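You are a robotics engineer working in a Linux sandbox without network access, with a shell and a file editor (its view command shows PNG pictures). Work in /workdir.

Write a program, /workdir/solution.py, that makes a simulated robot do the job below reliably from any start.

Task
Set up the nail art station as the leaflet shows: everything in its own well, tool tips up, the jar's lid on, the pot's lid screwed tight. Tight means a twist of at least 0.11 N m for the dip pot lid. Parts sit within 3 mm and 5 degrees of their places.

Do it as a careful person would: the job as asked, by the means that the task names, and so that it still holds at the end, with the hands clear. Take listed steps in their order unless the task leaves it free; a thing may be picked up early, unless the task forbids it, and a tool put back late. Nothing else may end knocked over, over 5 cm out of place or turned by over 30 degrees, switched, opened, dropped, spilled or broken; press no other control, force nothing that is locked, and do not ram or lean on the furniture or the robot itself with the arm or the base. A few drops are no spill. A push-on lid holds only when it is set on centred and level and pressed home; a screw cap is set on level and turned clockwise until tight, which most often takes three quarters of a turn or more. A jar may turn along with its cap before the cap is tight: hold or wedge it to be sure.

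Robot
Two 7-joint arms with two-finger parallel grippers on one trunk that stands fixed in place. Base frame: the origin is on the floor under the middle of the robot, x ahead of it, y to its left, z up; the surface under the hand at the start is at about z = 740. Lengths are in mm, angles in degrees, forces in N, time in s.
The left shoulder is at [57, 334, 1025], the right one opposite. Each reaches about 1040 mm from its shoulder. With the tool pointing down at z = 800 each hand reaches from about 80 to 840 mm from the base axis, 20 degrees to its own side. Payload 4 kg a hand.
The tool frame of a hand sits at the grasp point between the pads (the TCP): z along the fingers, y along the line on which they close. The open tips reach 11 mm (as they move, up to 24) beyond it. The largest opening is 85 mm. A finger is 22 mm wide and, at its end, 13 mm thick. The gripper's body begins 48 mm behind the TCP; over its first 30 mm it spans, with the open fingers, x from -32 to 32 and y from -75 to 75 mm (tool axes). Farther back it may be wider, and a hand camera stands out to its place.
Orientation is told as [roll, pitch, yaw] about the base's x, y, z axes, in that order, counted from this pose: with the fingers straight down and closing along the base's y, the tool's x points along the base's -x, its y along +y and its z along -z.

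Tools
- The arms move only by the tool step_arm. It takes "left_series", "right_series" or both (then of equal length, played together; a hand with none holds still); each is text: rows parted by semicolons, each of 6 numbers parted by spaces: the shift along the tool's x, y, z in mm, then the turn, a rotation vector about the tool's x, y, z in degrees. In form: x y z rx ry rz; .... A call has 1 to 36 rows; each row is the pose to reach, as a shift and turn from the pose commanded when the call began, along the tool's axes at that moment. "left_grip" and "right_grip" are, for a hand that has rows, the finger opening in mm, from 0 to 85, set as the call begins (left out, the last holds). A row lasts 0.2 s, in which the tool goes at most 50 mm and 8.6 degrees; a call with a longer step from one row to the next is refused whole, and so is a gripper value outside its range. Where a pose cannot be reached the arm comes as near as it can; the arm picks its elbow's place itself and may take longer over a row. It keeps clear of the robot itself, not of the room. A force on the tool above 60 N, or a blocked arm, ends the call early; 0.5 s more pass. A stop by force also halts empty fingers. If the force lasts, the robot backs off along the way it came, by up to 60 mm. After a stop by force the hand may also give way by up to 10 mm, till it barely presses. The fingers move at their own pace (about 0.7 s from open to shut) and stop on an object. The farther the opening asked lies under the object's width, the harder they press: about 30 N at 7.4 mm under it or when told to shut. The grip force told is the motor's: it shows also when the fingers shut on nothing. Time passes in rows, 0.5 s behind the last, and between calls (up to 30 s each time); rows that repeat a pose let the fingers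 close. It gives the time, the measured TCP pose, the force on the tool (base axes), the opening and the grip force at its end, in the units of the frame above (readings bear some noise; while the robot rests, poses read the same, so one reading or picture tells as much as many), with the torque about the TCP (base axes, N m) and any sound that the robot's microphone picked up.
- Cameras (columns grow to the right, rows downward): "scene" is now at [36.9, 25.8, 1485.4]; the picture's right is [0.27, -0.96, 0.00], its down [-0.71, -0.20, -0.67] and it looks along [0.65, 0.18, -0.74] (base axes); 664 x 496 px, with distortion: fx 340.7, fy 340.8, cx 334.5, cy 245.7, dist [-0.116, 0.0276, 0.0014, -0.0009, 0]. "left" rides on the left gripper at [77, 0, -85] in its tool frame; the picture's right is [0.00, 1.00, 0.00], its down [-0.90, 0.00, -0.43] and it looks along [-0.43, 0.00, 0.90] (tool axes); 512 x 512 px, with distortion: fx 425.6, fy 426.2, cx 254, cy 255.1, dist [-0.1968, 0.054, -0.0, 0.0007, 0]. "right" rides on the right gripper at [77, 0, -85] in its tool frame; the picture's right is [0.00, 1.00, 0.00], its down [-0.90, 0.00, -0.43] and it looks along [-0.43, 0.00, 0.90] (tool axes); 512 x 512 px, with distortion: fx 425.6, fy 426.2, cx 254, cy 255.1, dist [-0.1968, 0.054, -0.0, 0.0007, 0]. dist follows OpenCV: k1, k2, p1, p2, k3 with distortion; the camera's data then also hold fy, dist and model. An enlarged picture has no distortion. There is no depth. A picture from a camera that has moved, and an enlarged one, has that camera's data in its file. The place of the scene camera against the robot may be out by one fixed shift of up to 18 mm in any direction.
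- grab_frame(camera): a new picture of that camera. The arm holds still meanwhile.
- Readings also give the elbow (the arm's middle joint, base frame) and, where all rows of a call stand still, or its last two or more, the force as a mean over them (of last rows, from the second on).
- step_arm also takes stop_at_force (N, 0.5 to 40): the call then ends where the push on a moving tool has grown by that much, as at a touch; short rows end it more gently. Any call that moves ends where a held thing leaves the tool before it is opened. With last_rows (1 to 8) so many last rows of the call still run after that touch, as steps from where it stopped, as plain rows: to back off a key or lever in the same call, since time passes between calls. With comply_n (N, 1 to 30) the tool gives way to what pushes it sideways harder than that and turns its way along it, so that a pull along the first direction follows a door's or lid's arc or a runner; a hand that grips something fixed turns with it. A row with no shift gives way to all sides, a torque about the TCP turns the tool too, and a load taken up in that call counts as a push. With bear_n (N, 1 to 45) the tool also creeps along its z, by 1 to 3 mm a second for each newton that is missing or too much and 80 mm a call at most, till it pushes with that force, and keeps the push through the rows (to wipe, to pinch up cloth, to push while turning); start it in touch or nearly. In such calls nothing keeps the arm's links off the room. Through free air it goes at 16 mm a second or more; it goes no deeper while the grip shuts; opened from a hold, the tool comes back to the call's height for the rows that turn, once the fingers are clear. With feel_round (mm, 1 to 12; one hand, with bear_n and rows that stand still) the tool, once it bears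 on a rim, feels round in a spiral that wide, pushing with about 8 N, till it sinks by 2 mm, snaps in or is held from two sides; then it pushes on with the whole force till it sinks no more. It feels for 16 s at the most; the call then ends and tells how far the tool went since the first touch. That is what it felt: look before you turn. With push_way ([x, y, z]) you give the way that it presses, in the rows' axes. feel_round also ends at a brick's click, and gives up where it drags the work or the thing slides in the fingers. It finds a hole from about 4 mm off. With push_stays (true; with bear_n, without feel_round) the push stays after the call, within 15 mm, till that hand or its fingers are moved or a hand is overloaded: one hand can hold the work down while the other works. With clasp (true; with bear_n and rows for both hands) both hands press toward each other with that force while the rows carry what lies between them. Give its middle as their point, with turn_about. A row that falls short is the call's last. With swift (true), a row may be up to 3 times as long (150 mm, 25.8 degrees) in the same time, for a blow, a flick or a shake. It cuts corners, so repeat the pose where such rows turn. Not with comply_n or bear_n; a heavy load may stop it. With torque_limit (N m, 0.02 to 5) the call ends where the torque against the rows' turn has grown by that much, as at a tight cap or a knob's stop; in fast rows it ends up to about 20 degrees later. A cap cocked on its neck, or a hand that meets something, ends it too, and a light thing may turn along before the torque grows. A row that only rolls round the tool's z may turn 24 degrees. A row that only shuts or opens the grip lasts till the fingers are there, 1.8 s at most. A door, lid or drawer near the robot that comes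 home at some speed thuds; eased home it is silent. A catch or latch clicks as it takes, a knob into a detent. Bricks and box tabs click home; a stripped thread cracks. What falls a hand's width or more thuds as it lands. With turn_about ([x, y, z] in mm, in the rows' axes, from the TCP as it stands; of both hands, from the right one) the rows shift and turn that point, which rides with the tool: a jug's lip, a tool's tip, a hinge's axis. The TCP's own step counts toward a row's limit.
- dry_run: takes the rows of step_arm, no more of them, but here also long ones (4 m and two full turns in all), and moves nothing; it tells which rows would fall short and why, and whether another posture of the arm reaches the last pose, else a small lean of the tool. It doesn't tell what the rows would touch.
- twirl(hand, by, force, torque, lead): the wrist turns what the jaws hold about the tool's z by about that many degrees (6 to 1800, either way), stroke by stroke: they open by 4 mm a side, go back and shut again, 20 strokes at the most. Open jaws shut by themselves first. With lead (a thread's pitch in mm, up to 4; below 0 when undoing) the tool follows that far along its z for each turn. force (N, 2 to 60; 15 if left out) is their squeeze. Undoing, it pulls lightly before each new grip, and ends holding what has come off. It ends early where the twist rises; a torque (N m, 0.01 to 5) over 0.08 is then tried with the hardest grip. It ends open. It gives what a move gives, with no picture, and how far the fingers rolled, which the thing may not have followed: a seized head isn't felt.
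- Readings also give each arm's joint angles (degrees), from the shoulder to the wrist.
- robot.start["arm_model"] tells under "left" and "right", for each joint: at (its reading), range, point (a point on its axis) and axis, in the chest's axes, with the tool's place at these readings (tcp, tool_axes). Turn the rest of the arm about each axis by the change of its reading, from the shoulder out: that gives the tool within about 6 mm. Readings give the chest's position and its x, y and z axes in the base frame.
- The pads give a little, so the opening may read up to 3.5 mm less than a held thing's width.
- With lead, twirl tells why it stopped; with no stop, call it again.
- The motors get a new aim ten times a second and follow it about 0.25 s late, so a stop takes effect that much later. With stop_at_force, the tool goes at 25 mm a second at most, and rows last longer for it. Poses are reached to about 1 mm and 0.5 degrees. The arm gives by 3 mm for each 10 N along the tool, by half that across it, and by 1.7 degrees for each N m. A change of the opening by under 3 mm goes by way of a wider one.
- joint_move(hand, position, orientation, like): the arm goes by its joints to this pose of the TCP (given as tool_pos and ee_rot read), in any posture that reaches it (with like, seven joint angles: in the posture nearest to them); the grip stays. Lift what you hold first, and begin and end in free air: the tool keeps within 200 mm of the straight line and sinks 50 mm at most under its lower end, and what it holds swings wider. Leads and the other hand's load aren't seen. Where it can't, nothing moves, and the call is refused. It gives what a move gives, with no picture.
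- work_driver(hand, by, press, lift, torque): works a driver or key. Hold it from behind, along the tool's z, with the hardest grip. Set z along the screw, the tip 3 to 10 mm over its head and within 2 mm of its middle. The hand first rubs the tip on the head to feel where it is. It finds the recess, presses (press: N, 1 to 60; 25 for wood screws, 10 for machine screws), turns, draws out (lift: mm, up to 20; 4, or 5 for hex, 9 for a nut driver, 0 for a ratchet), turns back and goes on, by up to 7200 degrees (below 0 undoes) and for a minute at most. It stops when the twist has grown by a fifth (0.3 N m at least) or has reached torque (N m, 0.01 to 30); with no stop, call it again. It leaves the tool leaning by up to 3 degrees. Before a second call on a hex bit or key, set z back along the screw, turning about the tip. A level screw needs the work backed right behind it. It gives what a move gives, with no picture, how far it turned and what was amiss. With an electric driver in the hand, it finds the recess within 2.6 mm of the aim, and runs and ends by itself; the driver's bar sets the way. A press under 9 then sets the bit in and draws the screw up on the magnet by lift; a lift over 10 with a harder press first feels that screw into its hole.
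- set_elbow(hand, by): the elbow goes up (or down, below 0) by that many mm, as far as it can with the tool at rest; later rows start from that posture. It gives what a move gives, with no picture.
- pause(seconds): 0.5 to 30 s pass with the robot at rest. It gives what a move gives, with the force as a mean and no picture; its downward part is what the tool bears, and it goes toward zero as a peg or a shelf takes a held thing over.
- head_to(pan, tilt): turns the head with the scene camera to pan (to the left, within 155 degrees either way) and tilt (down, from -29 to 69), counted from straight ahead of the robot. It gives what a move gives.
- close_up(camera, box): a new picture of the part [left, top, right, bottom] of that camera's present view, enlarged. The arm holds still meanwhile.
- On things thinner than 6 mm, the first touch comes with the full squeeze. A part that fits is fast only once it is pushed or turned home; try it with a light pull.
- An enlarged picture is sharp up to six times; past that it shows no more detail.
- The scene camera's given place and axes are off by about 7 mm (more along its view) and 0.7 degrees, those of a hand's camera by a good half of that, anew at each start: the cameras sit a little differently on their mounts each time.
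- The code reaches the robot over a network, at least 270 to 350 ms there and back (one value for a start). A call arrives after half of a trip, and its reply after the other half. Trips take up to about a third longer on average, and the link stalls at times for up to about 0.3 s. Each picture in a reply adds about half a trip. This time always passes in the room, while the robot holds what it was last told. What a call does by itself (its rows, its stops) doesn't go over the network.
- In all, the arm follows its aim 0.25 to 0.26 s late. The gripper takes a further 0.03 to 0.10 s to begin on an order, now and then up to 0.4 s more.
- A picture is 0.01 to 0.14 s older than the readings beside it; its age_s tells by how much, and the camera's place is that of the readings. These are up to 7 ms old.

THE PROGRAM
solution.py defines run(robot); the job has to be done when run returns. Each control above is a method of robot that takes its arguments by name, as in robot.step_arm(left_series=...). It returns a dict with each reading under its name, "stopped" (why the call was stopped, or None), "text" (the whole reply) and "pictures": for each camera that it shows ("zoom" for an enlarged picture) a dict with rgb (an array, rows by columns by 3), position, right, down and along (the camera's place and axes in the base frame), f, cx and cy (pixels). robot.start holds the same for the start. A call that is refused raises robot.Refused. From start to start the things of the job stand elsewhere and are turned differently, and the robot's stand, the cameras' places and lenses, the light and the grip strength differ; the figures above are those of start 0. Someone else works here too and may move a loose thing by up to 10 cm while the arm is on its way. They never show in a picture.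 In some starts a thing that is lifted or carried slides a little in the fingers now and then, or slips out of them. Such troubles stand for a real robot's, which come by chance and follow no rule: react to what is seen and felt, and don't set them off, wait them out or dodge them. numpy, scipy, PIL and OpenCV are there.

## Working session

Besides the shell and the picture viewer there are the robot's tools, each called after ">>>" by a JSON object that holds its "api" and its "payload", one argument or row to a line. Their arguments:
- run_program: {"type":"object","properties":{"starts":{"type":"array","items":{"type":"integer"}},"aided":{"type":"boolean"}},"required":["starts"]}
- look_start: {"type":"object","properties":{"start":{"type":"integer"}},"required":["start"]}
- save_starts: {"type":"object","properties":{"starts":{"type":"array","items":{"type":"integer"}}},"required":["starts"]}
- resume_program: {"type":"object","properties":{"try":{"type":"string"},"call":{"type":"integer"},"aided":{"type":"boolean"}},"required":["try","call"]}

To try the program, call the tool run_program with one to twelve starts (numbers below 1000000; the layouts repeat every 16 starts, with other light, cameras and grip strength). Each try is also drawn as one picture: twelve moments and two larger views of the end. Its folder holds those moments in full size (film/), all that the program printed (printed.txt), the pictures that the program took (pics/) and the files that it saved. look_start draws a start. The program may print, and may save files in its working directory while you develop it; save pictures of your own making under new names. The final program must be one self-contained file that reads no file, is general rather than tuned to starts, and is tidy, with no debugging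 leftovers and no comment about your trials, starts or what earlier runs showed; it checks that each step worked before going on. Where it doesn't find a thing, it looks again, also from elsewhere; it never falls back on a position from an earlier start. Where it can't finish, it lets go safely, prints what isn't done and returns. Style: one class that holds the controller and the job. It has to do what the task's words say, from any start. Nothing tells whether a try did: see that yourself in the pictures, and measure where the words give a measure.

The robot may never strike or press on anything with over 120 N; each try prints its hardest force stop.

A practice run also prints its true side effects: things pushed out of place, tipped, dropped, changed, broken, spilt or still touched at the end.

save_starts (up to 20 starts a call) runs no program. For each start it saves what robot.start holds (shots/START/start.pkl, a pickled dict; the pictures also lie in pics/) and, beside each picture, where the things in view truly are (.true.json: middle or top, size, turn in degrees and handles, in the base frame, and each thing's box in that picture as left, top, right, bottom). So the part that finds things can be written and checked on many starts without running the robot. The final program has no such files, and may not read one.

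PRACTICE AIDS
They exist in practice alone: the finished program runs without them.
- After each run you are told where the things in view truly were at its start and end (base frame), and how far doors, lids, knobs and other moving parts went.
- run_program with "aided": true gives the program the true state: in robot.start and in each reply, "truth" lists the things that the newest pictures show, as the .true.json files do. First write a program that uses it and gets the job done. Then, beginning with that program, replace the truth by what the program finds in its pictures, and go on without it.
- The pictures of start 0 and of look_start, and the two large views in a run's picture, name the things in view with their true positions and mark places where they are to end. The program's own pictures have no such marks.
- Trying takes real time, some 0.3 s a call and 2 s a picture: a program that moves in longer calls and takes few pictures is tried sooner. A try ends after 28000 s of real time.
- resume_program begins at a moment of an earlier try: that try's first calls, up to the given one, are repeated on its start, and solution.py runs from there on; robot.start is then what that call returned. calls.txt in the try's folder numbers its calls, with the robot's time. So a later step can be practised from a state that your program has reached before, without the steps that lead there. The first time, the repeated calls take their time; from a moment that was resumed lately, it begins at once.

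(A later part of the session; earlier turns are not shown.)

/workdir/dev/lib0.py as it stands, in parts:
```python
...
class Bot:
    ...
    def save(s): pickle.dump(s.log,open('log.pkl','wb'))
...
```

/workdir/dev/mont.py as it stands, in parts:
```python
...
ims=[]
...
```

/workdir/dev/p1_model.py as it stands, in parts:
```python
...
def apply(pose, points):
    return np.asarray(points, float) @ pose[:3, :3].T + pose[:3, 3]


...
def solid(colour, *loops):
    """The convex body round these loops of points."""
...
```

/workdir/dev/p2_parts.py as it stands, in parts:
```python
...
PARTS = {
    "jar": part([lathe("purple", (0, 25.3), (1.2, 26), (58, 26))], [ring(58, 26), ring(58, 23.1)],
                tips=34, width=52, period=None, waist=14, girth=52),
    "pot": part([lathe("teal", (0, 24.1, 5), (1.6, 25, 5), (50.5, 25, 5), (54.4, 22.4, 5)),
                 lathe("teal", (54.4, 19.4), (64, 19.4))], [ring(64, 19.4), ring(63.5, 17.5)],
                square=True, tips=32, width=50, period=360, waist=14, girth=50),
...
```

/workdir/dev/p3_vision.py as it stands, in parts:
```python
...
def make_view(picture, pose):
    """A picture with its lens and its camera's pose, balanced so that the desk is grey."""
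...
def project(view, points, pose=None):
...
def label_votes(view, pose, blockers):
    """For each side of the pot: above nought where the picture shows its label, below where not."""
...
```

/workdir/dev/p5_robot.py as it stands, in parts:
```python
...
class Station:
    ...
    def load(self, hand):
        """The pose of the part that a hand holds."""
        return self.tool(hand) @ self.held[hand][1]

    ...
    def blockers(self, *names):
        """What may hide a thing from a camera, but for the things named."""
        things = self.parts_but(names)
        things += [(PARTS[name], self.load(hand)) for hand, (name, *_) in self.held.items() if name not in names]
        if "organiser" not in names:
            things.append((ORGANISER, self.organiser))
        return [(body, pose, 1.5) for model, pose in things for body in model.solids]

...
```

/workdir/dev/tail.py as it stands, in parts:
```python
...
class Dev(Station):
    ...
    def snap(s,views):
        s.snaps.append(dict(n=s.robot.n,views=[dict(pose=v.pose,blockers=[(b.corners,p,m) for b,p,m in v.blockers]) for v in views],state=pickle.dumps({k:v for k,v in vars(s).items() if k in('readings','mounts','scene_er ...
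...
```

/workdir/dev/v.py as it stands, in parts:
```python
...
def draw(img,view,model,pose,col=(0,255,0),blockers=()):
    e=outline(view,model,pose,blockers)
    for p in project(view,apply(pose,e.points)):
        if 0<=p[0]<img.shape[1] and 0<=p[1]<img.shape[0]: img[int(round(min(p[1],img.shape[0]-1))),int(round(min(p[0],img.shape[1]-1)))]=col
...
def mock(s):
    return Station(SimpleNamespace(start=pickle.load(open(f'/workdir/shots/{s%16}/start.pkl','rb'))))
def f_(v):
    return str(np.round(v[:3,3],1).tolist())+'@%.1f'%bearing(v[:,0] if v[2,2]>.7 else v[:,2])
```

```bash
cd /workdir/dev; sed -n 401,900p p5_robot.py; cat tail.py v.py
```

```text
        point[2] = max(point[2] - 7, self.desk + 1.5) + fingertip(model.girth)
        return inv(pose) @ hand_pose(point, bearing(pose[:, 2]) + yaw)

    def settings(self, hand, name, grasp, target, points, known=None):
        """The cheapest way to set a part down with this grasp: its cost, and the part's turn."""
        known = {} if known is None else known
        options = []
        for by in range(0, 360, PARTS[name].period or 15):
            pose = target @ turn(z=by) @ grasp
            key = (hand, *np.round(pose[:3].ravel(), 2))
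            if key not in known:
                known[key] = self.cost_of(hand, pose, PARTS[name].width + 10, points, clear=1.0)
            options.append((known[key], by))
        return min(options)

    def pickings(self, name, pose):
        """The ways to pick a part up at this pose, each with its cost."""
        model, points, options = PARTS[name], self.obstacles(name), []
        upright = pose[2, 2] > 0.7
        if upright:
            yaws = range(0, 360, 90 if model.square else 15)
            grasps = [(abs(lean), self.top_grasp(name, yaw, lean)) for lean, yaw in product(LEANS, yaws)]
        else:
            grasps = [(0, self.side_grasp(name, pose, yaw)) for yaw in (0, 180)]
        width = model.width if upright else model.girth
        for hand, (lean, grasp) in product(SIDES, grasps):
            cost = lean + self.cost_of(hand, pose @ grasp, width + 20, points)
            if cost < np.inf and strain(self.shoulders[hand], pose @ grasp @ shift(z=-100)) < np.inf:
                change = vector_of(inv(self.tool(hand)) @ pose @ grasp)
                options.append(SimpleNamespace(hand=hand, grasp=grasp, lean=lean, width=width, upright=upright,
                                               cost=cost + norm(change[3:]) / 40 + norm(change[:3]) / 150))
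        return options

    def plan(self, name, pose):
        """The best way to take a part from this pose to its place in one go, or None."""
        target, points, known, best = self.target(name), self.obstacles(name), {}, None
        for way in sorted(self.pickings(name, pose), key=lambda way: way.cost):
            if best and way.cost > best.cost:
                break
            if way.upright and not (way.lean and name in LIDS):
                way.cost += self.settings(way.hand, name, way.grasp, target, points, known)[0]
            elif not way.upright:
                way.cost += self.settings(OTHER[way.hand], name, self.top_grasp(name, 90), target, points, known)[0]
            else:
                continue
            if way.cost < (best.cost if best else np.inf):
                best = way
        return best

    def free_spots(self, name):
        """Spots on the desk with room for a part, the roomiest near the middle first."""
        points = np.vstack([self.obstacles(name), apply(self.rest, REST.skin)])
        spots = self.ground
        room = cKDTree(points[:, :2]).query(spots[:, :2])[0] - (70 if name in TOOLS else PARTS[name].radius + 18)
        order = np.argsort(norm(spots[:, :2] - [440, 0], axis=1) - 4 * np.minimum(room, 30))
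        return spots[order][room[order] > 0]

    def plan_relay(self, name, pose):
        """A way to take a part to a free spot on the desk, from which it can go on to its place."""
        model, points = PARTS[name], self.obstacles(name)
        ways = sorted(self.pickings(name, pose), key=lambda way: way.cost)
        for spot in self.free_spots(name)[:40]:
            for way, yaw in product(ways[:10], (0, 30, -30, 60, -60, 90, -90, 135, -135, 180)):
                there = shift(*spot) @ turn(z=yaw + bearing(pose[:, 0 if way.upright else 2]))
                way.relay = there if way.upright else lying(model, there)
                if self.cost_of(way.hand, way.relay @ way.grasp, way.width + 20, points) < 50:
                    if self.plan(name, way.relay):
                        return way
                    break
        raise Setback("no hand can take it to its place")

    def choose(self, name):
        way = self.plan(name, self.places[name])
        if way is None:
            return self.plan_relay(name, self.places[name])
        way.relay = None
        return way

    # ------------------------------------------------------------------------------ handling

    def lookout(self, pose):
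        """The pose from which a hand looks at what it is about to grip, or has let go of."""
        return pose @ shift(z=-100)

    def pick(self, name):
        """Finds a part, grips it, and tells how it is to go on."""
        if name not in self.places:
            self.find_parts(self.survey())
        if name not in self.places:
            raise Setback("it was not found")
        model, way = PARTS[name], self.choose(name)
        self.reach_out(way.hand, self.lookout(self.places[name] @ way.grasp), way.width + 20)
        view = self.look(way.hand)
        self.sight([view], name)
        self.sight_neighbours(view, name)
        self.read_turn(way.hand, name, view)
        way = self.choose(name)
        hand, views = way.hand, [view] if name in TOOLS else []
        self.reach_out(hand, self.lookout(self.places[name] @ way.grasp), way.width + 20)
        above = (model.height - model.tips if way.upright else model.girth) + 14
        self.settle(hand, self.places[name] @ way.grasp @ shift(z=-above), within=2.0)
        if self.sight([*views, self.look(hand)], name) > 5:
            raise Setback("it was moved")
        if not way.upright:
            way.grasp = self.side_grasp(name, self.places[name], 0 if way.grasp[2, 0] < 0 else 180)
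        goal = self.places[name] @ way.grasp
        self.settle(hand, goal @ shift(z=-above), within=1.5)
        if self.feel(hand, goal, force=5, pace=5):
            raise Setback("the fingers met something on their way")
        fit = refine_level([self.look(hand)], model, self.places[name], self.blockers(name), reach=2.5)
        if fit.support < 0.35:
            raise Setback("it is not between the fingers")
        self.close(hand, name, fit.pose, way.width)
        return way

    def close(self, hand, name, pose, width):
        self.grip(hand, 0)
        if not -4.5 < self.width(hand) - width < 3:
            raise Setback("the fingers did not close on it properly")
        inside = inv(self.tool(hand)) @ pose
        pads = np.array([0, 0, fingertip(width) - 8])
        gripped = apply(inside, [0, 0, apply(inv(inside), pads)[2]])
        self.held[hand] = name, shift(y=-gripped[1]) @ inside, self.width(hand)
        self.places.pop(name, None)

    def release(self, hand, by=10):
        name, _, width = self.held[hand]
        self.places[name] = self.load(hand)
        del self.held[hand]
        self.grip(hand, width + by)

    def withdraw(self, hand):
        self.move(hand, self.lookout(self.tool(hand)), pace=25)

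    def set_down(self, hand, pose):
        """Sets a held part down on the desk."""
        goal = pose @ inv(self.held[hand][1])
        self.travel(hand, shift(z=12) @ goal)
        self.feel(hand, shift(z=-4) @ goal, force=3, pace=1.5)
        self.release(hand, by=16)
        self.withdraw(hand)

    def hand_over(self, giver):
        """Passes a part that is held across to the other hand, which takes it by its upper end."""
        taker, side = OTHER[giver], SIDES[giver]
        name, inside, _ = self.held[giver]
        model, way = PARTS[name], np.sign(inside[0, 2])
        self.travel(giver, hand_pose([450, 70 * side, self.desk + 225], 90 * side * way, -45 * way))
        self.sight_load(giver, self.look(giver))
        pose = self.load(giver)
        across = self.tool(giver)[:3, 2] @ pose[:3, :3]
        goal = pose @ self.top_grasp(name, bearing(across) + 180)
        self.travel(taker, goal @ shift(z=model.tips - model.height - 25), grip=model.width + 22)
        self.settle(taker, goal @ shift(z=model.tips - model.height - 12))
        if self.feel(taker, goal, force=5, pace=5):
            raise Setback("the hands met")
        self.settle(taker, goal, within=1.2)
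        self.close(taker, name, self.load(giver), model.width)
        del self.held[giver]
        self.grip(giver, model.girth + 20)
        self.move(giver, self.tool(giver) @ shift(z=-80), pace=25)
        self.park(giver)
        return taker

    def line_up(self, hand, entry):
        """Brings a held part just over its place, which it enters at this height; gives the hand's goal."""
        name = self.held[hand][0]
        cost, by = self.settings(hand, name, inv(self.held[hand][1]), self.target(name), self.obstacles())
        if cost == np.inf:
            raise Setback("it cannot be set in its place as it is held")

        def goal():
            return self.target(name) @ turn(z=by) @ inv(self.held[hand][1])

        self.reach_out(hand, shift(z=entry + 50) @ goal())
        view = self.look(hand)
        self.sight_load(hand, view)
        self.follow(self.sight_organiser(view))
        if name in LIDS:
            self.sight_vessel(view, LIDS[name][0])
        self.settle(hand, shift(z=entry + 3) @ goal(), within=0.7)
        return goal()

    def follow(self, organiser):
        for name in self.done:
            self.places[name] = organiser @ inv(self.organiser) @ self.places[name]
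        self.organiser = organiser

    def sight_vessel(self, view, name):
        fit = refine_level([view], PARTS[name], self.places[name], self.blockers(name), reach=2.5)
        if fit.support < 0.4:
            raise Setback(f"the {name} was not seen")
        self.places[name] = fit.pose

    def insert(self, hand, entry):
        """Lowers a held part into its place until it rests there."""
        for _ in range(5):
            goal = self.line_up(hand, entry)
            heights = [*np.arange(entry + 1.5, entry - 5, -1.5), *np.arange(entry - 8, 3, -4), *np.arange(3, -5, -1.5)]
            start = self.tool(hand)
            heights = sorted(set(heights), reverse=True)
            touched = self.play(hand, [shift(z=height - start[2, 3] + goal[2, 3]) @ start for height in heights],
                                stop_at_force=7)
            short = self.tool(hand)[2, 3] - goal[2, 3]
            self.note("insert", touched=bool(touched), short=short)
            if short < 2.5:
                return
        raise Setback("it did not go in")

    def note(self, *words, **facts):
        pass

    def screw(self, hand):
        self.line_up(hand, 9)
        self.feel(hand, shift(z=-12) @ self.tool(hand), force=4, pace=1.5)
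        self.note("lid touch", height=self.load(hand)[2, 3] - self.target("pot lid")[2, 3])
        self.play(hand, [self.tool(hand)] * 5, bear_n=6)
        self.note("lid borne", height=self.load(hand)[2, 3] - self.target("pot lid")[2, 3])
        name, inside, _ = self.held.pop(hand)
        stopped = self.call("twirl", hand=hand, by=900, force=30, torque=0.2, lead=3)
        self.places[name] = self.tool(hand) @ inside
        self.note("twirl", stopped=stopped, height=self.places[name][2, 3] - self.target("pot lid")[2, 3],
                  text=self.readings["text"][:300])
        self.grip(hand, PARTS[name].width + 20)

    def in_place(self, view, name):
        """Whether a picture shows a part in its place."""
        model, target = PARTS[name], self.target(name)
        first = target @ turn(z=0 if name in LIDS else 90 * round(bearing((inv(target) @ self.places[name])[:, 0]) / 90))
        fit = refine_level([view], model, first, self.blockers(name), reach=3)
        error = vector_of(inv(first) @ fit.pose)
        self.note("in place", name, score=fit.score, support=fit.support, error=error)
        if fit.support > 0.4 and norm(error[:2]) < 3:
            self.places[name] = fit.pose
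            return True
        return False

    def put_away(self, name):
        way = self.pick(name)
        if way.relay is not None:
            self.set_down(way.hand, way.relay)
            way = self.pick(name)
        hand = way.hand if way.upright else self.hand_over(way.hand)
        if name == "pot lid":
            self.screw(hand)
        else:
            self.insert(hand, 7 if name in LIDS else WELLS[name][3])
            if name == "jar lid":
                self.feel(hand, shift(z=-10) @ self.tool(hand), force=20, pace=1)
            self.release(hand)
        self.withdraw(hand)
        if not self.in_place(self.look(hand), name):
            raise Setback("it does not sit in its place")
        self.done.add(name)

    def recover(self):
        for hand in list(self.held):
            self.held.pop(hand)
        for hand in SIDES:
            if self.tool(hand)[2, 3] < self.desk + 150:
                self.grip(hand, self.width(hand) + 10)
                self.withdraw(hand)

    def run(self):
        self.get_ready()
        for name in PARTS:
            for _ in range(3):
                try:
                    self.put_away(name)
                    break
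                except Setback as setback:
                    self.note("SETBACK", name, str(setback))
                    self.recover()
        for hand in SIDES:
            self.park(hand)
        print("not done:", [name for name in PARTS if name not in self.done])


def run(robot):
    Station(robot).run()


# ---- development only
import time, pickle, traceback, os
NAMES={'wipes jar':'jar','dip pot':'pot','wipes jar lid':'jar lid','dip pot lid':'pot lid','mixing saucer':'saucer','cocoa polish bottle':'cocoa','jade polish bottle':'jade','ivory polish bottle':'ivory','amber polish bottle':'amber','flat brush':'flat brush','striping brush':'striping brush','marbling tool':'marbling tool','desk organiser':'organiser'}
def _f(v):
    if isinstance(v,np.ndarray) and v.shape==(4,4): return str(np.round(v[:3,3],1).tolist())+'@%.1f'%bearing(v[:,0] if v[2,2]>.7 else v[:,2])+('' if v[2,2]>.9999 else '/%.1f'%np.degrees(np.arccos(np.clip(v[2,2],-1,1))))
    if isinstance(v,np.ndarray): return str(np.round(v,1).tolist())
    if isinstance(v,(float,np.floating)): return '%.2f'%v
    return str(v)
class Spy:
    def __init__(s,robot): s._r=robot; s.start=robot.start; s.Refused=robot.Refused; s.n=0; s.truth={}; s.on=None
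    def __getattr__(s,k):
        f=getattr(s._r,k)
        def g(**a):
            s.n+=1; r=f(**a)
            for t in r.get('truth') or []:
                if t['name'] in NAMES: s.truth[NAMES[t['name']]]=t
            if s.on: s.on(k,a,r)
            return r
        return g
class Dev(Station):
    def __init__(s,robot):
        s.out=open('trace.txt','w'); s.t0=time.time(); s.snaps=[]
        super().__init__(Spy(robot)); s.robot.on=s.on; s.moves=[]
    def on(s,k,a,r):
        if k in('grab_frame','close_up'): return
        h=a.get('hand') or ('left' if 'left_series' in a else 'right')
        o={x:y for x,y in a.items() if 'series' not in x}
        n=len(a.get(h+'_series','').split(';'))
        s.moves.append((s.robot.n,k,h,a,{x:y for x,y in r.items() if x not in('truth','pictures')}))
        s.out.write('   . %d t%.0f %s %s n%d %s -> %s %s w%.1f F%s M%s j%s %s\n'%(s.robot.n,r.get('t',0),k[:4],h[0],n,o or '',r[h+'_tool_pos'],r[h+'_ee_rot'],r[h+'_width'],r[h+'_contact_force'],r[h+'_moment'],np.round(r[h+'_joint angles']).astype(int).tolist(),(r.get('stopped') or '')[:110]))
        for x in r:
            if 'sound' in x or 'heard' in x: s.note('SOUND',x,r[x])
    def note(s,*w,**k):
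        s.out.write('%d t%.0f r%.0f '%(s.robot.n,s.readings.get('t',0),time.time()-s.t0)+' '.join([_f(x) for x in w]+['%s=%s'%(a,_f(b)) for a,b in k.items()])+'\n'); s.out.flush()
        if w and w[0]=='SETBACK': print(s.robot.n,*w)
    def err(s,name,pose):
        t=s.robot.truth.get(name)
        if not t or pose is None: return ''
        m=ORGANISER if name=='organiser' else PARTS[name]
        return 'err'+_f(apply(pose,[0,0,t['size'][2]/2])-t['centre'])+' true@%s/%s'%(t['yaw'],t['tilt'])
    def snap(s,views):
        s.snaps.append(dict(n=s.robot.n,views=[dict(pose=v.pose,blockers=[(b.corners,p,m) for b,p,m in v.blockers]) for v in views],state=pickle.dumps({k:v for k,v in vars(s).items() if k in('readings','mounts','scene_error','desk','organiser','leaflets','rest','ground','places','held','done')}),truth=dict(s.robot.truth)))
    def look(s,hand):
        v=super().look(hand); s.snap([v]); return v
    def survey(s):
        v=super().survey(); s.snap(v); return v
    def calibrate(s,hand):
        super().calibrate(hand); s.note('mount',hand,vector_of(inv(MOUNT)@s.mounts[hand]),s.organiser,s.err('organiser',s.organiser))
    def find_leaflets(s,v):
        super().find_leaflets(v); s.note('leaflets',*s.leaflets)
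    def find(s,views,name,*a,**k):
        f=super().find(views,name,*a,**k); s.note('find',name,f.score,f.support,f.pose,s.err(name,f.pose)); return f
    def sight(s,views,name):
        d=super().sight(views,name); s.note('sight',name,d,s.places[name],s.err(name,s.places[name])); return d
    def sight_load(s,hand,view):
        a=s.held[hand][1]; super().sight_load(hand,view); n=s.held[hand][0]
        s.note('load',n,vector_of(s.held[hand][1])[:3]-a[:3,3],vector_of(s.held[hand][1]@inv(a))[3:],s.err(n,s.load(hand)))
    def choose(s,name):
        w=super().choose(name); s.note('choose',name,w.hand,attitude_of(s.places[name]@w.grasp),cost=w.cost,relay=w.relay); return w
    def follow(s,o):
        s.note('organiser',vector_of(inv(s.organiser)@o)); super().follow(o)
def run(robot):
    d=Dev(robot)
    try: d.run()
    except Exception: print(traceback.format_exc()[-900:])
    d.out.close(); pickle.dump(d.snaps,open('snaps.pkl','wb')); pickle.dump(d.moves,open('moves.pkl','wb'))
import pickle,time,json,sys
for f in ('p1_model','p2_parts','p3_vision','p4_hand','p5_robot'):
    exec(compile(open('/workdir/dev/%s.py'%f).read(),'/workdir/dev/%s.py'%f,'exec'))
NAMES={'wipes jar':'jar','dip pot':'pot','wipes jar lid':'jar lid','dip pot lid':'pot lid','mixing saucer':'saucer','cocoa polish bottle':'cocoa','jade polish bottle':'jade','ivory polish bottle':'ivory','amber polish bottle':'amber','flat brush':'flat brush','striping brush':'striping brush','marbling tool':'marbling tool','desk organiser':'organiser'}
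def true_poses(truth):
    out={}
    for t in truth:
        n=NAMES.get(t['name'])
        if n is None: continue
        h=t['size'][2]
        if t['tilt']>80 and n in PARTS and n in TOOLS:
            out[n]=shift(*t['centre'])@turn(z=t['yaw']+90)@turn(y=90)@shift(z=-h/2)
        else: out[n]=shift(*t['centre'])@turn(z=t['yaw'])@shift(z=-h/2)
    return out
def draw(img,view,model,pose,col=(0,255,0),blockers=()):
    e=outline(view,model,pose,blockers)
    for p in project(view,apply(pose,e.points)):
        if 0<=p[0]<img.shape[1] and 0<=p[1]<img.shape[0]: img[int(round(min(p[1],img.shape[0]-1))),int(round(min(p[0],img.shape[1]-1)))]=col
def model_of(n): return ORGANISER if n=='organiser' else PARTS[n]
def mock(s):
    return Station(SimpleNamespace(start=pickle.load(open(f'/workdir/shots/{s%16}/start.pkl','rb'))))
def f_(v):
    return str(np.round(v[:3,3],1).tolist())+'@%.1f'%bearing(v[:,0] if v[2,2]>.7 else v[:,2])
```

```bash
cd /workdir; ls runs runs/010_start1 | head -60; ls runs/010_start1/pics | wc -l; grep -v '^   \.' runs/010_start1/trace.txt | cut -c1-200
```

```text
runs:
002_start1
003_start1
004_start1
005_start1
006_start1
007_start1
008_start1
008_start12
008_start14
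008_start8
009_start1
010_start1

runs/010_start1:
calls.txt
film
film.png
moves.pkl
pics
printed.txt
snaps.pkl
solution.py
trace.txt
212
8 t14 r13 leaflets [750.5, 162.3, 740.0]@-83.3
18 t38 r31 mount left [3.2, -0.6, -9.6, -0.1, -0.1, -0.4] [458.9, 51.7, 740.0]@-84.8 err[-0.1, 0.7, -0.0] true@-85.0/0
31 t64 r49 mount right [0.5, 3.7, -1.1, 0.2, 0.2, 0.3] [458.7, 51.5, 740.0]@-84.8 err[-0.3, 0.5, -0.0] true@-85.0/0
31 t64 r50 leaflets [757.0, 148.1, 740.0]@-84.0
31 t64 r51 find jar 0.71 0.75 [346.5, 449.2, 740.0]@-0.2 err[-0.5, 0.2, -0.0] true@-177.0/0
31 t64 r54 find pot 0.65 0.90 [626.6, 231.7, 740.0]@42.5 err[0.6, 0.7, -0.0] true@42.0/0
31 t64 r55 find pot lid 0.93 0.93 [379.9, -253.6, 740.0]@1.2 err[1.9, -0.6, -0.0] true@118.0/0
31 t64 r56 find amber 0.81 0.80 [447.5, -176.2, 740.0]@5.9 err[-0.5, -0.2, -0.0] true@-53.0/0
31 t64 r58 find jade 0.88 0.89 [335.2, -141.7, 740.0]@56.2 err[1.2, -0.7, -0.0] true@-125.0/0
31 t64 r59 find cocoa 0.85 0.88 [631.9, -164.8, 740.0]@-7.0 err[0.9, 0.2, -0.0] true@76.0/0
31 t64 r61 find flat brush 0.75 0.68 [365.8, 340.6, 758.0]@16.5/90.0 err[-0.4, 0.3, -0.0] true@-74.0/90
31 t64 r63 find striping brush 0.73 0.67 [388.4, 264.2, 758.0]@15.7/90.0 err[-0.2, 0.2, -0.0] true@-74.0/90
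31 t64 r64 find marbling tool 0.70 0.62 [376.8, 302.7, 758.0]@15.8/90.0 err[-0.7, -0.1, -0.0] true@-74.0/90
31 t64 r69 find ivory 0.86 0.91 [623.2, -73.2, 740.0]@52.2 err[0.2, -0.2, -0.0] true@147.0/0
31 t64 r72 find saucer 0.77 0.74 [583.5, -281.2, 740.0]@0.7 err[1.5, -0.2, -0.0] true@25.0/0
31 t64 r75 find jar lid 0.67 0.80 [558.4, 382.6, 740.0]@-0.3 err[-0.6, -0.4, -0.0] true@81.0/0
31 t64 r75 choose jar left [179.8, 0.0, 0.0] cost=8.81 relay=None
36 t100 r90 sight jar 0.51 [346.9, 448.9, 740.0]@0.4 err[-0.1, -0.1, -0.0] true@-177.0/0
36 t100 r91 choose jar left [-179.6, 0.0, 0.0] cost=7.49 relay=None
40 t105 r94 sight jar 0.49 [346.4, 448.9, 740.0]@-0.4 err[-0.6, -0.1, -0.0] true@-177.0/0
46 t116 r104 load jar [0.1, -0.1, -0.0] [0.0, -0.0, 0.3] err[-0.3, -0.1, -0.3] true@158.0/0
46 t116 r104 organiser [-0.1, -0.3, -0.0, 0.0, 0.0, -0.0]
51 t126 r111 insert touched=True short=0.31
54 t129 r114 in place jar score=0.94 support=0.92 error=[0.7, 0.6, 0.0, 0.0, 0.0, 0.1]
54 t129 r114 choose pot left [-137.5, 0.0, 0.0] cost=13.89 relay=None
57 t134 r117 sight pot 0.80 [626.1, 231.0, 740.0]@42.5 err[0.1, 0.0, -0.0] true@42.0/0
60 t141 r121 sight pot 0.41 [626.4, 231.3, 740.0]@41.9 err[0.4, 0.3, -0.0] true@42.0/0
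63 t152 r127 sight pot 0.84 [626.4, 230.4, 740.0]@43.1 err[0.4, -0.6, -0.0] true@42.0/0
66 t159 r132 sight pot 1.16 [626.5, 231.6, 740.0]@41.9 err[0.5, 0.6, -0.0] true@42.0/0
68 t163 r134 sight pot 1.51 [625.5, 230.5, 740.0]@42.5 err[-0.5, -0.5, -0.0] true@42.0/0
68 t163 r134 choose pot left [-137.5, 0.0, 0.0] cost=18.90 relay=None
72 t168 r137 sight pot 0.58 [625.7, 231.1, 740.0]@-137.5 err[-0.3, 0.1, -0.0] true@42.0/0
79 t181 r147 load pot [0.5, -0.2, -0.0] [-0.0, 0.0, -0.4] err[-0.3, -1.2, -0.6] true@96.0/0
79 t181 r147 organiser [0.6, 0.1, -0.0, 0.0, 0.0, -0.1]
82 t190 r152 insert touched=True short=-0.09
85 t193 r154 in place pot score=0.84 support=0.88 error=[-0.7, 0.3, 0.0, 0.0, 0.0, 0.4]
85 t193 r155 choose jar lid left [-150.3, 0.0, 0.0] cost=16.00 relay=None
87 t197 r159 sight jar lid 1.03 [559.4, 382.5, 740.0]@-1.1 err[0.4, -0.5, -0.0] true@81.0/0
87 t197 r160 choose jar lid left [-151.1, 0.0, 0.0] cost=13.29 relay=None
91 t202 r164 sight jar lid 0.31 [559.1, 382.5, 740.0]@-0.8 err[0.1, -0.5, -0.0] true@81.0/0
96 t210 r171 load jar lid [-0.5, -0.3, -0.0] [0.0, -0.0, 0.0] err[0.3, 0.6, -0.0] true@26.0/1
96 t210 r171 organiser [-1.5, 0.7, -0.0, 0.0, 0.0, 0.1]
99 t217 r176 insert touched=True short=-0.20
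103 t224 r181 in place jar lid score=0.62 support=0.87 error=[-0.2, -0.4, 0.0, 0.0, 0.0, 0.0]
103 t224 r182 choose pot lid left [136.2, 0.0, 0.0] cost=27.62 relay=None
106 t229 r185 sight pot lid 2.61 [378.2, -251.6, 740.0]@-0.3 err[0.2, 1.4, -0.0] true@118.0/0
106 t229 r185 choose pot lid left [134.7, 0.0, 0.0] cost=25.00 relay=None
110 t234 r189 sight pot lid 0.31 [378.2, -251.9, 740.0]@-0.9 err[0.2, 1.1, -0.0] true@118.0/0
116 t244 r198 load pot lid [-0.0, -0.1, -0.0] [0.0, -0.0, 0.0] err[-1.4, 0.1, -0.8] true@139.0/0
116 t244 r198 organiser [0.8, -1.0, -0.0, 0.0, 0.0, -0.0]
121 t253 r207 lid touch height=4.61
122 t254 r209 lid borne height=4.51
123 t300 r248 twirl stopped=the twist at the wrist rose to the torque asked for height=1.21 text=t: 300.5
left_tool_pos: [489.1, 164.8, 834.3]
left_ee_rot: [-0.6, -0.4, 25.0]
left_contact_force: [-0.6, 0.1, 0.3]
left_mean force: [0.21, -0.2, -0.16]
left_moment: [0.04, 0.0, 0.03]
left_width: 68.6
left_grasp_force: 0.0
left_joint angles: [-7.2, 43.5, -44.8, 100.6, 38.3, 51.6, 100.6]
left_elbow: [
126 t304 r250 in place pot lid score=0.90 support=0.86 error=[0.3, 0.5, 0.0, 0.0, 0.0, 0.3]
126 t304 r251 choose saucer right [-119.3, 0.0, 0.0] cost=38.10 relay=None
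129 t313 r258 sight saucer 1.83 [581.7, -281.6, 740.0]@0.8 err[-0.3, -0.6, -0.0] true@25.0/0
129 t313 r258 choose saucer right [-110.5, 0.0, 0.0] cost=36.83 relay=None
132 t318 r262 sight saucer 0.84 [581.9, -282.4, 740.0]@23.6 err[-0.1, -1.4, -0.0] true@25.0/0
139 t330 r273 load saucer [-0.4, 0.4, -0.0] [0.0, -0.0, -0.1] err[-0.8, 0.0, -0.4] true@-84.0/0
139 t330 r274 organiser [-0.5, 0.5, -0.4, 0.0, 0.0, 0.1]
141 t336 r279 insert touched=True short=2.23
144 t340 r282 in place saucer score=0.66 support=0.70 error=[-0.5, -1.2, 0.0, 0.0, 0.0, 7.3]
144 t340 r283 choose cocoa right [173.0, 0.0, 0.0] cost=2.89 relay=None
147 t344 r286 sight cocoa 1.54 [630.4, -165.2, 740.0]@-2.2 err[-0.6, -0.2, -0.0] true@76.0/0
147 t344 r287 choose cocoa right [177.8, 0.0, 0.0] cost=1.07 relay=None
150 t348 r290 sight cocoa 0.61 [629.9, -165.0, 740.0]@1.8 err[-1.1, -0.0, -0.0] true@76.0/0
157 t359 r299 load cocoa [0.7, 0.4, -0.6] [-0.6, 0.6, -0.0] err[-0.3, -0.4, -0.0] true@110.0/2
157 t359 r299 organiser [0.9, -0.0, 0.0, 0.0, 0.0, 0.1]
162 t367 r305 insert touched=True short=18.80
165 t370 r309 load cocoa [0.0, -0.0, 0.0] [-0.0, 0.0, 0.0] err[-0.4, -0.2, 0.1] true@111.0/2
165 t370 r309 organiser [0.1, -0.3, 0.0, 0.0, 0.0, 0.1]
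170 t379 r315 insert touched=True short=2.60
173 t382 r319 load cocoa [0.0, 0.1, 0.0] [-0.0, 0.0, 0.0] err[0.2, 0.0, 0.9] true@111.0/1
173 t382 r319 organiser [-0.2, 0.4, 0.0, 0.0, 0.0, -0.0]
175 t388 r324 insert touched=True short=2.50
178 t392 r329 load cocoa [-0.0, 0.0, 0.0] [0.0, 0.0, 0.1] err[-1.2, 0.1, -1.4] true@111.0/1
178 t392 r329 organiser [-0.8, -0.7, -0.0, 0.0, 0.0, -0.3]
183 t401 r336 insert touched=True short=2.70
186 t404 r341 load cocoa [-0.0, 0.0, 0.0] [0.0, -0.0, 0.1] err[-1.0, -0.6, -0.4] true@110.0/1
186 t404 r341 organiser [0.8, 0.4, 0.0, 0.0, 0.0, 0.3]
189 t411 r345 insert touched=True short=2.40
192 t414 r348 in place cocoa score=0.69 support=0.80 error=[-2.3, -1.5, 0.0, 0.0, 0.0, -2.5]
192 t414 r348 choose jade right [-125.1, 0.0, 0.0] cost=3.70 relay=None
195 t418 r351 sight jade 1.56 [334.1, -141.4, 740.0]@54.8 err[0.1, -0.4, -0.0] true@-125.0/0
195 t418 r351 choose jade right [-125.2, 0.0, 0.0] cost=2.56 relay=None
198 t421 r354 sight jade 0.17 [334.0, -141.4, 740.0]@54.8 err[-0.0, -0.4, -0.0] true@-125.0/0
204 t431 r363 load jade [1.2, -0.5, 0.5] [0.5, 1.9, -0.4] err[0.4, -0.5, -1.4] true@-85.0/2
204 t431 r363 organiser [-0.5, 0.6, 0.0, 0.0, 0.0, 0.0]
207 t438 r369 insert touched=True short=2.14
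210 t441 r372 in place jade score=0.83 support=0.85 error=[-1.3, 0.8, 0.0, 0.0, 0.0, 0.1]
210 t441 r372 choose ivory right [-123.6, 0.0, 0.0] cost=4.87 relay=None
213 t445 r375 sight ivory 0.53 [622.7, -73.8, 740.0]@57.3 err[-0.3, -0.8, -0.0] true@147.0/0
213 t445 r375 choose ivory right [-122.7, 0.0, 0.0] cost=2.80 relay=None
217 t450 r379 sight ivory 0.47 [622.7, -74.3, 740.0]@58.1 err[-0.3, -1.3, -0.0] true@147.0/0
224 t461 r389 load ivory [-0.0, 0.4, -0.0] [-0.0, 0.0, 0.4] err[0.7, -0.1, -0.6] true@-175.0/0
224 t461 r389 organiser [0.2, 0.0, 0.0, 0.0, 0.0, -0.1]
229 t470 r396 insert touched=True short=2.12
232 t473 r400 in place ivory score=0.85 support=0.90 error=[-0.6, 1.1, -0.0, 0.0, 0.0, -0.8]
232 t473 r400 choose amber right [-139.7, 0.0, 0.0] cost=3.79 relay=None
235 t478 r403 sight amber 0.86 [447.6, -176.5, 740.0]@13.3 err[-0.4, -0.5, -0.0] true@-53.0/0
235 t478 r404 choose amber right [-151.7, 0.0, 0.0] cost=1.06 relay=None
238 t483 r407 sight amber 0.05 [447.6, -176.6, 740.0]@10.1 err[-0.4, -0.6, -0.0] true@-53.0/0
245 t495 r419 load amber [0.0, 0.4, 0.0] [0.0, 0.0, 0.0] err[-0.0, -1.0, -0.0] true@-14.0/0
245 t495 r419 organiser [0.7, 0.4, 0.0, 0.0, 0.0, 0.0]
250 t504 r426 insert touched=True short=2.51
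253 t507 r431 load amber [1.2, -0.3, 0.8] [0.5, 2.0, -0.0] err[0.1, -0.9, 0.1] true@-14.0/1
253 t507 r431 organiser [-0.2, -0.1, 0.0, 0.0, 0.0, -0.0]
256 t515 r436 insert touched=True short=1.96
259 t518 r439 in place amber score=0.86 support=0.90 error=[-0.5, 0.7, -0.0, 0.0, 0.0, 0.2]
259 t518 r439 choose flat brush left [-163.8, 0.0, 0.0] cost=17.57 relay=None
263 t528 r445 sight flat brush 2.85 [365.9, 340.6, 755.4]@16.6/90.0 err[-0.3, 0.3, -2.6] true@-74.0/90
263 t528 r445 choose flat brush left [-163.4, 0.0, 0.0] cost=20.13 relay=None
266 t531 r448 sight flat brush 4.54 [364.7, 340.3, 751.0]@16.5/90.0 err[-1.5, -0.1, -7.0] true@-74.0/90
273 t543 r457 load flat brush [0.1, -1.3, -0.0] [0.0, 0.0, 0.7] err[0.6, -3.7, -6.2] true@-180.0/45
288 t572 r476 load flat brush [-9.4, -0.1, 1.6] [0.1, -5.6, 0.0] err[3.6, 0.5, -3.2] true@-85.0/0
288 t572 r476 organiser [0.0, -1.6, 0.0, 0.0, 0.0, 0.1]
293 t580 r482 insert touched=True short=21.03
296 t583 r486 load flat brush [-0.0, 0.0, -0.0] [0.0, 0.0, 0.0] err[4.5, 0.9, -3.2] true@-85.0/6
296 t583 r486 organiser [-0.7, -0.1, 0.0, 0.0, 0.0, 0.0]
300 t590 r492 insert touched=True short=21.03
303 t593 r496 load flat brush [0.1, -0.0, 0.0] [0.0, 0.0, 0.2] err[4.2, 0.2, -4.0] true@-85.0/6
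303 t593 r496 organiser [0.5, -0.0, -0.0, 0.0, 0.0, -0.1]
308 t601 r502 insert touched=True short=20.84
311 t604 r506 load flat brush [-0.1, -0.1, -0.0] [0.0, 0.0, 0.0] err[4.1, 0.3, -3.7] true@-85.0/6
311 t604 r506 organiser [0.3, 0.0, 0.0, 0.0, 0.0, -0.1]
314 t612 r512 insert touched=False short=-0.87
317 t615 r516 in place flat brush score=0.56 support=0.72 error=[-0.6, -0.1, -0.0, 0.0, 0.0, -2.1]
317 t615 r516 choose striping brush left [-163.0, 0.0, 0.0] cost=17.28 relay=None
321 t623 r522 sight striping brush 1.75 [388.5, 263.4, 756.4]@16.7/90.0 err[-0.4, 0.5, -1.6] true@-74.0/90
321 t623 r522 choose striping brush left [-163.3, 0.0, 0.0] cost=16.43 relay=None
324 t627 r525 sight striping brush 3.48 [387.0, 263.0, 753.3]@16.5/90.0 err[-1.9, -0.1, -4.7] true@-74.0/90
331 t639 r534 load striping brush [0.1, -0.4, -0.0] [0.0, 0.0, 0.0] err[0.2, -1.6, -4.7] true@179.0/45
343 t665 r557 load striping brush [-14.0, 0.6, 0.2] [-0.3, -8.5, -0.2] err[0.9, 0.9, -2.9] true@-10.0/0
343 t665 r557 organiser [-0.4, 1.1, 0.0, 0.0, 0.0, -0.1]
346 t671 r561 insert touched=True short=23.35
349 t674 r565 load striping brush [-3.7, -0.1, 4.9] [-0.1, -2.2, -0.1] err[-0.2, 0.5, -7.7] true@-11.0/9
349 t674 r565 organiser [0.5, 0.1, 0.0, 0.0, 0.0, 0.1]
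353 t682 r571 insert touched=True short=17.27
356 t685 r575 load striping brush [-0.0, 0.1, 0.0] [-0.0, -0.0, -0.3] err[0.1, 1.2, -8.4] true@5.0/11
356 t685 r576 organiser [-0.4, -0.2, 0.0, 0.0, 0.0, -0.1]
360 t693 r582 insert touched=True short=17.66
363 t696 r586 load striping brush [-0.5, 0.0, -0.0] [-0.0, -0.0, -0.2] err[0.1, 1.0, -8.5] true@4.0/11
363 t696 r586 organiser [0.1, 0.6, 0.0, 0.0, 0.0, 0.0]
368 t704 r592 insert touched=True short=17.57
371 t708 r596 load striping brush [-1.4, 0.1, -0.0] [-0.0, -0.0, -0.3] err[0.1, -0.3, -8.0] true@4.0/11
371 t708 r596 organiser [-0.0, -0.5, 0.0, 0.0, 0.0, -0.0]
374 t714 r600 insert touched=True short=17.21
374 t714 r600 SETBACK striping brush it did not go in
381 t723 r610 find striping brush 0.93 0.90 [593.4, -63.6, 758.0]@143.8/90.0 err[25.9, 20.7, -80.0] true@5.0/27
381 t723 r612 find marbling tool 0.73 0.68 [376.7, 302.7, 758.0]@15.7/90.0 err[-0.8, -0.2, -0.0] true@-74.0/90
381 t723 r612 SETBACK striping brush no hand can take it to its place
381 t723 r612 SETBACK striping brush no hand can take it to its place
381 t723 r612 choose marbling tool left [-164.3, 0.0, 0.0] cost=4.23 relay=None
383 t731 r616 sight marbling tool 2.47 [377.0, 302.1, 755.6]@16.6/90.0 err[-0.8, 0.2, -2.4] true@-74.0/90
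383 t731 r616 choose marbling tool left [-163.4, 0.0, 0.0] cost=2.56 relay=None
387 t736 r620 sight marbling tool 1.80 [376.4, 301.8, 753.9]@16.3/90.0 err[-1.3, -0.5, -4.1] true@-74.0/90
394 t748 r631 load marbling tool [-0.5, -0.6, 0.0] [0.0, 0.0, 0.4] err[0.4, -2.3, -3.7] true@179.0/45
410 t779 r655 load marbling tool [-21.7, -0.9, -0.2] [0.2, -13.4, 0.3] err[-2.0, -1.5, -2.5] true@-56.0/0
410 t779 r655 organiser [0.3, -1.0, 0.0, 0.0, 0.0, 0.2]
413 t786 r660 insert touched=True short=21.97
416 t789 r665 load marbling tool [-1.2, 0.2, -0.0] [-0.0, -0.0, -0.6] err[-1.6, -1.4, -3.1] true@-56.0/13
416 t789 r665 organiser [-0.1, 0.8, 0.0, 0.0, 0.0, 0.1]
420 t796 r671 insert touched=True short=21.69
423 t799 r676 load marbling tool [-0.7, 0.0, -0.0] [-0.0, -0.0, -0.3] err[-3.2, -1.9, -3.5] true@-56.0/13
423 t799 r676 organiser [0.2, -0.4, 0.0, 0.0, 0.0, -0.1]
427 t806 r682 insert touched=True short=21.64
430 t809 r686 load marbling tool [-0.4, 0.0, -0.0] [-0.0, -0.0, -0.3] err[-4.1, -1.1, -3.9] true@-56.0/13
430 t809 r686 organiser [-0.7, -0.1, 0.0, 0.0, 0.0, 0.0]
435 t817 r693 insert touched=True short=21.35
438 t820 r697 load marbling tool [-3.2, -0.0, 9.3] [0.0, -1.7, 0.1] err[-2.3, -1.2, -14.2] true@-57.0/13
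438 t820 r697 organiser [0.4, 0.0, 0.0, 0.0, 0.0, 0.0]
442 t828 r703 insert touched=True short=11.15
442 t828 r703 SETBACK marbling tool it did not go in
450 t837 r714 find striping brush 0.81 0.93 [608.1, -73.8, 758.0]@144.2/90.0 err[39.4, 10.1, -80.0] true@5.0/27
450 t837 r716 find marbling tool 0.00 0.00 None 
450 t837 r716 SETBACK marbling tool it was not found
454 t842 r721 find striping brush 0.81 0.93 [608.2, -73.9, 758.0]@144.2/90.0 err[39.4, 10.1, -80.0] true@5.0/27
454 t842 r723 find marbling tool 0.00 0.00 None 
454 t842 r723 SETBACK marbling tool it was not found
```

View /workdir/start0/pics/000_scene.png

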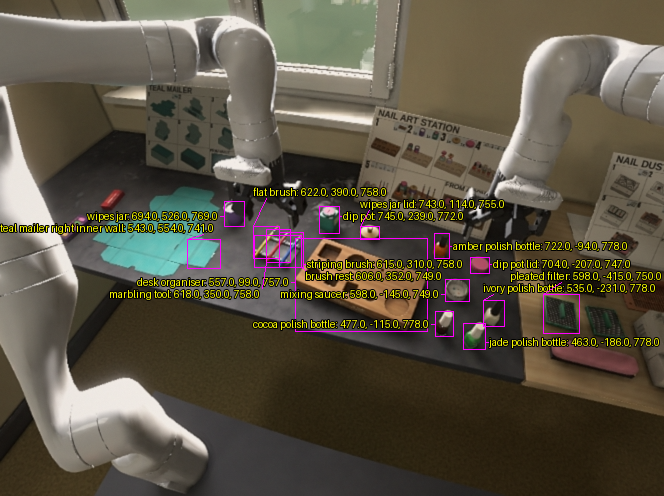

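```bash
cd /workdir; ls runs/010_start1/pics | sed -n 20,60p | tr '\n' ' '; cat dev/mont.py; cat >> dev/v.py <<'EOF'

from PIL import Image
import glob
def load_pic(path):
    j=json.load(open(path[:-4]+'.json')); j['rgb']=np.array(Image.open(path).convert('RGB')); return j
def snaps(run):
    return pickle.load(open(f'/workdir/runs/{run}/snaps.pkl','rb'))
def restore(run,snap):
    st=mock(int(run.split('start')[1])); vars(st).update(pickle.loads(snap['state']))
    n=snap['n']; k=len(snap['views']); views=[]
    for i,v in enumerate(snap['views']):
        p=sorted(glob.glob(f'/workdir/runs/{run}/pics/{n-k+1+i:03d}_*.png'))[0]
        view=make_view(load_pic(p),v['pose']); view.blockers=[(solid(None,c),q,m) for c,q,m in v['blockers']]; view.path=p; views.append(view)
    return st,views
EOF
cat > dev/t13.py <<'EOF'
exec(open('/workdir/dev/v.py').read())
run='010_start1'; ims=[]
for s in snaps(run):
    if s['n'] in (57,60,63,66,68,72):
        st,(v,)=restore(run,s); p=st.places['pot']
        print(s['n'],f_(p),label_votes(v,p,st.blockers('pot')).round(2))
        im=v.rgb.astype(np.uint8).copy(); draw(im,v,PARTS['pot'],p)
        c=project(v,apply(p,[0,0,30])).astype(int); x,y=np.clip(c-100,0,312); ims.append(cv2.resize(im[y:y+200,x:x+200],(400,400)))
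Image.fromarray(np.vstack([np.hstack(ims[:3]),np.hstack(ims[3:])])).save('/tmp/a.png')
EOF
python3 dev/t13.py
```

```text
020_left.png 023_left.json 023_left.png 029_right.json 029_right.png 032_right.json 032_right.png 035_right.json 035_right.png 037_right.json 037_right.png 040_right.json 040_right.png 047_left.json 047_left.png 051_left.json 051_left.png 054_left.json 054_left.png 059_left.json 059_left.png 069_left.json 069_left.png 072_left.json 072_left.png 076_left.json 076_left.png 080_left.json 080_left.png 084_left.json 084_left.png 086_left.json 086_left.png 091_left.json 091_left.png 094_left.json 094_left.png 099_left.json 099_left.png 106_left.json 106_left.png import sys,cv2,numpy as np
# mont.py out cols scale files...
out,cols,sc=sys.argv[1],int(sys.argv[2]),float(sys.argv[3])
ims=[]
for f in sys.argv[4:]:
    i=cv2.imread(f); i=cv2.resize(i,None,fx=sc,fy=sc,interpolation=cv2.INTER_AREA if sc<1 else cv2.INTER_CUBIC)
    cv2.putText(i,'/'.join(f.split('/')[-3::2])[-34:-4],(3,12),0,0.4,(0,255,255),1)
    ims.append(i)
H=max(i.shape[0] for i in ims);W=max(i.shape[1] for i in ims)
rows=(len(ims)+cols-1)//cols
M=np.zeros((rows*H,cols*W,3),np.uint8)
for k,i in enumerate(ims):
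    M[k//cols*H:k//cols*H+i.shape[0],k%cols*W:k%cols*W+i.shape[1]]=i
cv2.imwrite(out,M)Traceback (most recent call last):
  File "/workdir/dev/t13.py", line 5, in <module>
    st,(v,)=restore(run,s); p=st.places['pot']
            ~~~~~~~^^^^^^^
  File "<string>", line 35, in restore
IndexError: list index out of range
```

View /tmp/a.png

```text
The path /tmp/a.png does not exist. Please provide a valid path.
```

```bash
cd /workdir; ls runs/010_start1/pics/*.png | xargs -n1 basename | tr '\n' ' '; echo; python3 -c "
import pickle
print([(s['n'],len(s['views'])) for s in pickle.load(open('runs/010_start1/snaps.pkl','rb'))])"; head -70 runs/010_start1/calls.txt | cut -c1-100
```

```text
000_left.png 000_right.png 000_scene.png 008_zoom.png 009_zoom.png 010_zoom.png 013_left.png 015_left.png 018_left.png 020_left.png 023_left.png 029_right.png 032_right.png 035_right.png 037_right.png 040_right.png 047_left.png 051_left.png 054_left.png 059_left.png 069_left.png 072_left.png 076_left.png 080_left.png 084_left.png 086_left.png 091_left.png 094_left.png 099_left.png 106_left.png 108_left.png 113_left.png 115_left.png 118_left.png 126_left.png 130_left.png 134_left.png 137_left.png 141_left.png 153_left.png 156_right.png 160_right.png 163_right.png 167_right.png 173_right.png 176_right.png 179_right.png 182_right.png 187_right.png 195_right.png 204_right.png 209_right.png 218_right.png 224_right.png 228_right.png 231_right.png 233_right.png 237_right.png 244_right.png 247_right.png 251_right.png 254_right.png 258_right.png 267_right.png 270_right.png 273_right.png 276_right.png 281_right.png 289_right.png 296_right.png 300_left.png 303_left.png 306_left.png 310_left.png 326_right.png 335_right.png 342_right.png 350_right.png 357_right.png 361_left.png 364_left.png 367_left.png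 371_left.png 384_right.png 391_right.png 398_right.png 405_right.png 413_right.png 422_zoom.png 423_zoom.png 424_zoom.png 426_left.png 430_left.png 433_left.png 437_left.png 454_right.png 461_right.png 468_right.png 475_right.png 483_right.png 494_zoom.png 495_zoom.png 496_zoom.png 498_zoom.png 499_zoom.png 500_zoom.png 
[(8, 3), (10, 1), (12, 1), (14, 1), (16, 1), (18, 1), (22, 1), (25, 1), (27, 1), (29, 1), (31, 1), (36, 1), (40, 1), (42, 1), (46, 1), (54, 1), (57, 1), (60, 1), (63, 1), (66, 1), (68, 1), (72, 1), (75, 1), (79, 1), (85, 1), (87, 1), (91, 1), (93, 1), (96, 1), (103, 1), (106, 1), (110, 1), (113, 1), (116, 1), (126, 1), (129, 1), (132, 1), (135, 1), (139, 1), (144, 1), (147, 1), (150, 1), (153, 1), (157, 1), (165, 1), (173, 1), (178, 1), (186, 1), (192, 1), (195, 1), (198, 1), (200, 1), (204, 1), (210, 1), (213, 1), (217, 1), (220, 1), (224, 1), (232, 1), (235, 1), (238, 1), (241, 1), (245, 1), (253, 1), (259, 1), (263, 1), (266, 1), (269, 1), (273, 1), (288, 1), (296, 1), (303, 1), (311, 1), (317, 1), (321, 1), (324, 1), (327, 1), (331, 1), (343, 1), (349, 1), (356, 1), (363, 1), (371, 1), (381, 3), (383, 1), (387, 1), (390, 1), (394, 1), (410, 1), (416, 1), (423, 1), (430, 1), (438, 1), (450, 3), (454, 3)]
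1 5.2 s step_arm
2 6.4 s step_arm
3 11.7 s step_arm
4 12.9 s step_arm
5 14.3 s head_to
6 14.7 s close_up
7 15.3 s close_up
8 15.9 s close_up
9 22.7 s step_arm
10 23.0 s grab_frame
11 27.3 s step_arm
12 27.6 s grab_frame
13 30.1 s step_arm
14 30.4 s grab_frame
15 33.8 s step_arm
16 34.1 s grab_frame
17 37.6 s step_arm
18 38.0 s grab_frame
19 43.0 s step_arm
20 48.1 s step_arm
21 49.1 s step_arm
22 49.5 s grab_frame
23 53.1 s step_arm
24 54.1 s step_arm
25 54.5 s grab_frame
26 56.5 s step_arm
27 56.8 s grab_frame
28 59.8 s step_arm
29 60.1 s grab_frame
30 64.0 s step_arm
31 64.3 s grab_frame
32 94.8 s step_arm
33 96.6 s step_arm
34 99.2 s step_arm
35 100.3 s step_arm
36 100.6 s grab_frame
37 102.5 s step_arm
38 104.2 s step_arm
39 105.2 s step_arm
40 105.6 s grab_frame
41 108.4 s step_arm
42 108.7 s grab_frame
43 111.0 s step_arm
44 115.1 s step_arm
45 116.1 s step_arm
46 116.5 s grab_frame
47 118.5 s step_arm
48 119.6 s step_arm
49 120.6 s step_arm
50 121.7 s step_arm
51 125.5 s step_arm
52 127.2 s step_arm
53 129.0 s step_arm
54 129.3 s grab_frame
55 132.5 s step_arm
56 133.7 s step_arm
57 134.0 s grab_frame
58 139.8 s step_arm
59 141.3 s step_arm
60 141.6 s grab_frame
61 148.1 s step_arm
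62 151.8 s step_arm
63 152.1 s grab_frame
64 158.0 s step_arm
65 159.2 s step_arm
66 159.6 s grab_frame
67 163.2 s step_arm
68 163.5 s grab_frame
69 165.3 s step_arm
70 166.8 s step_arm
```

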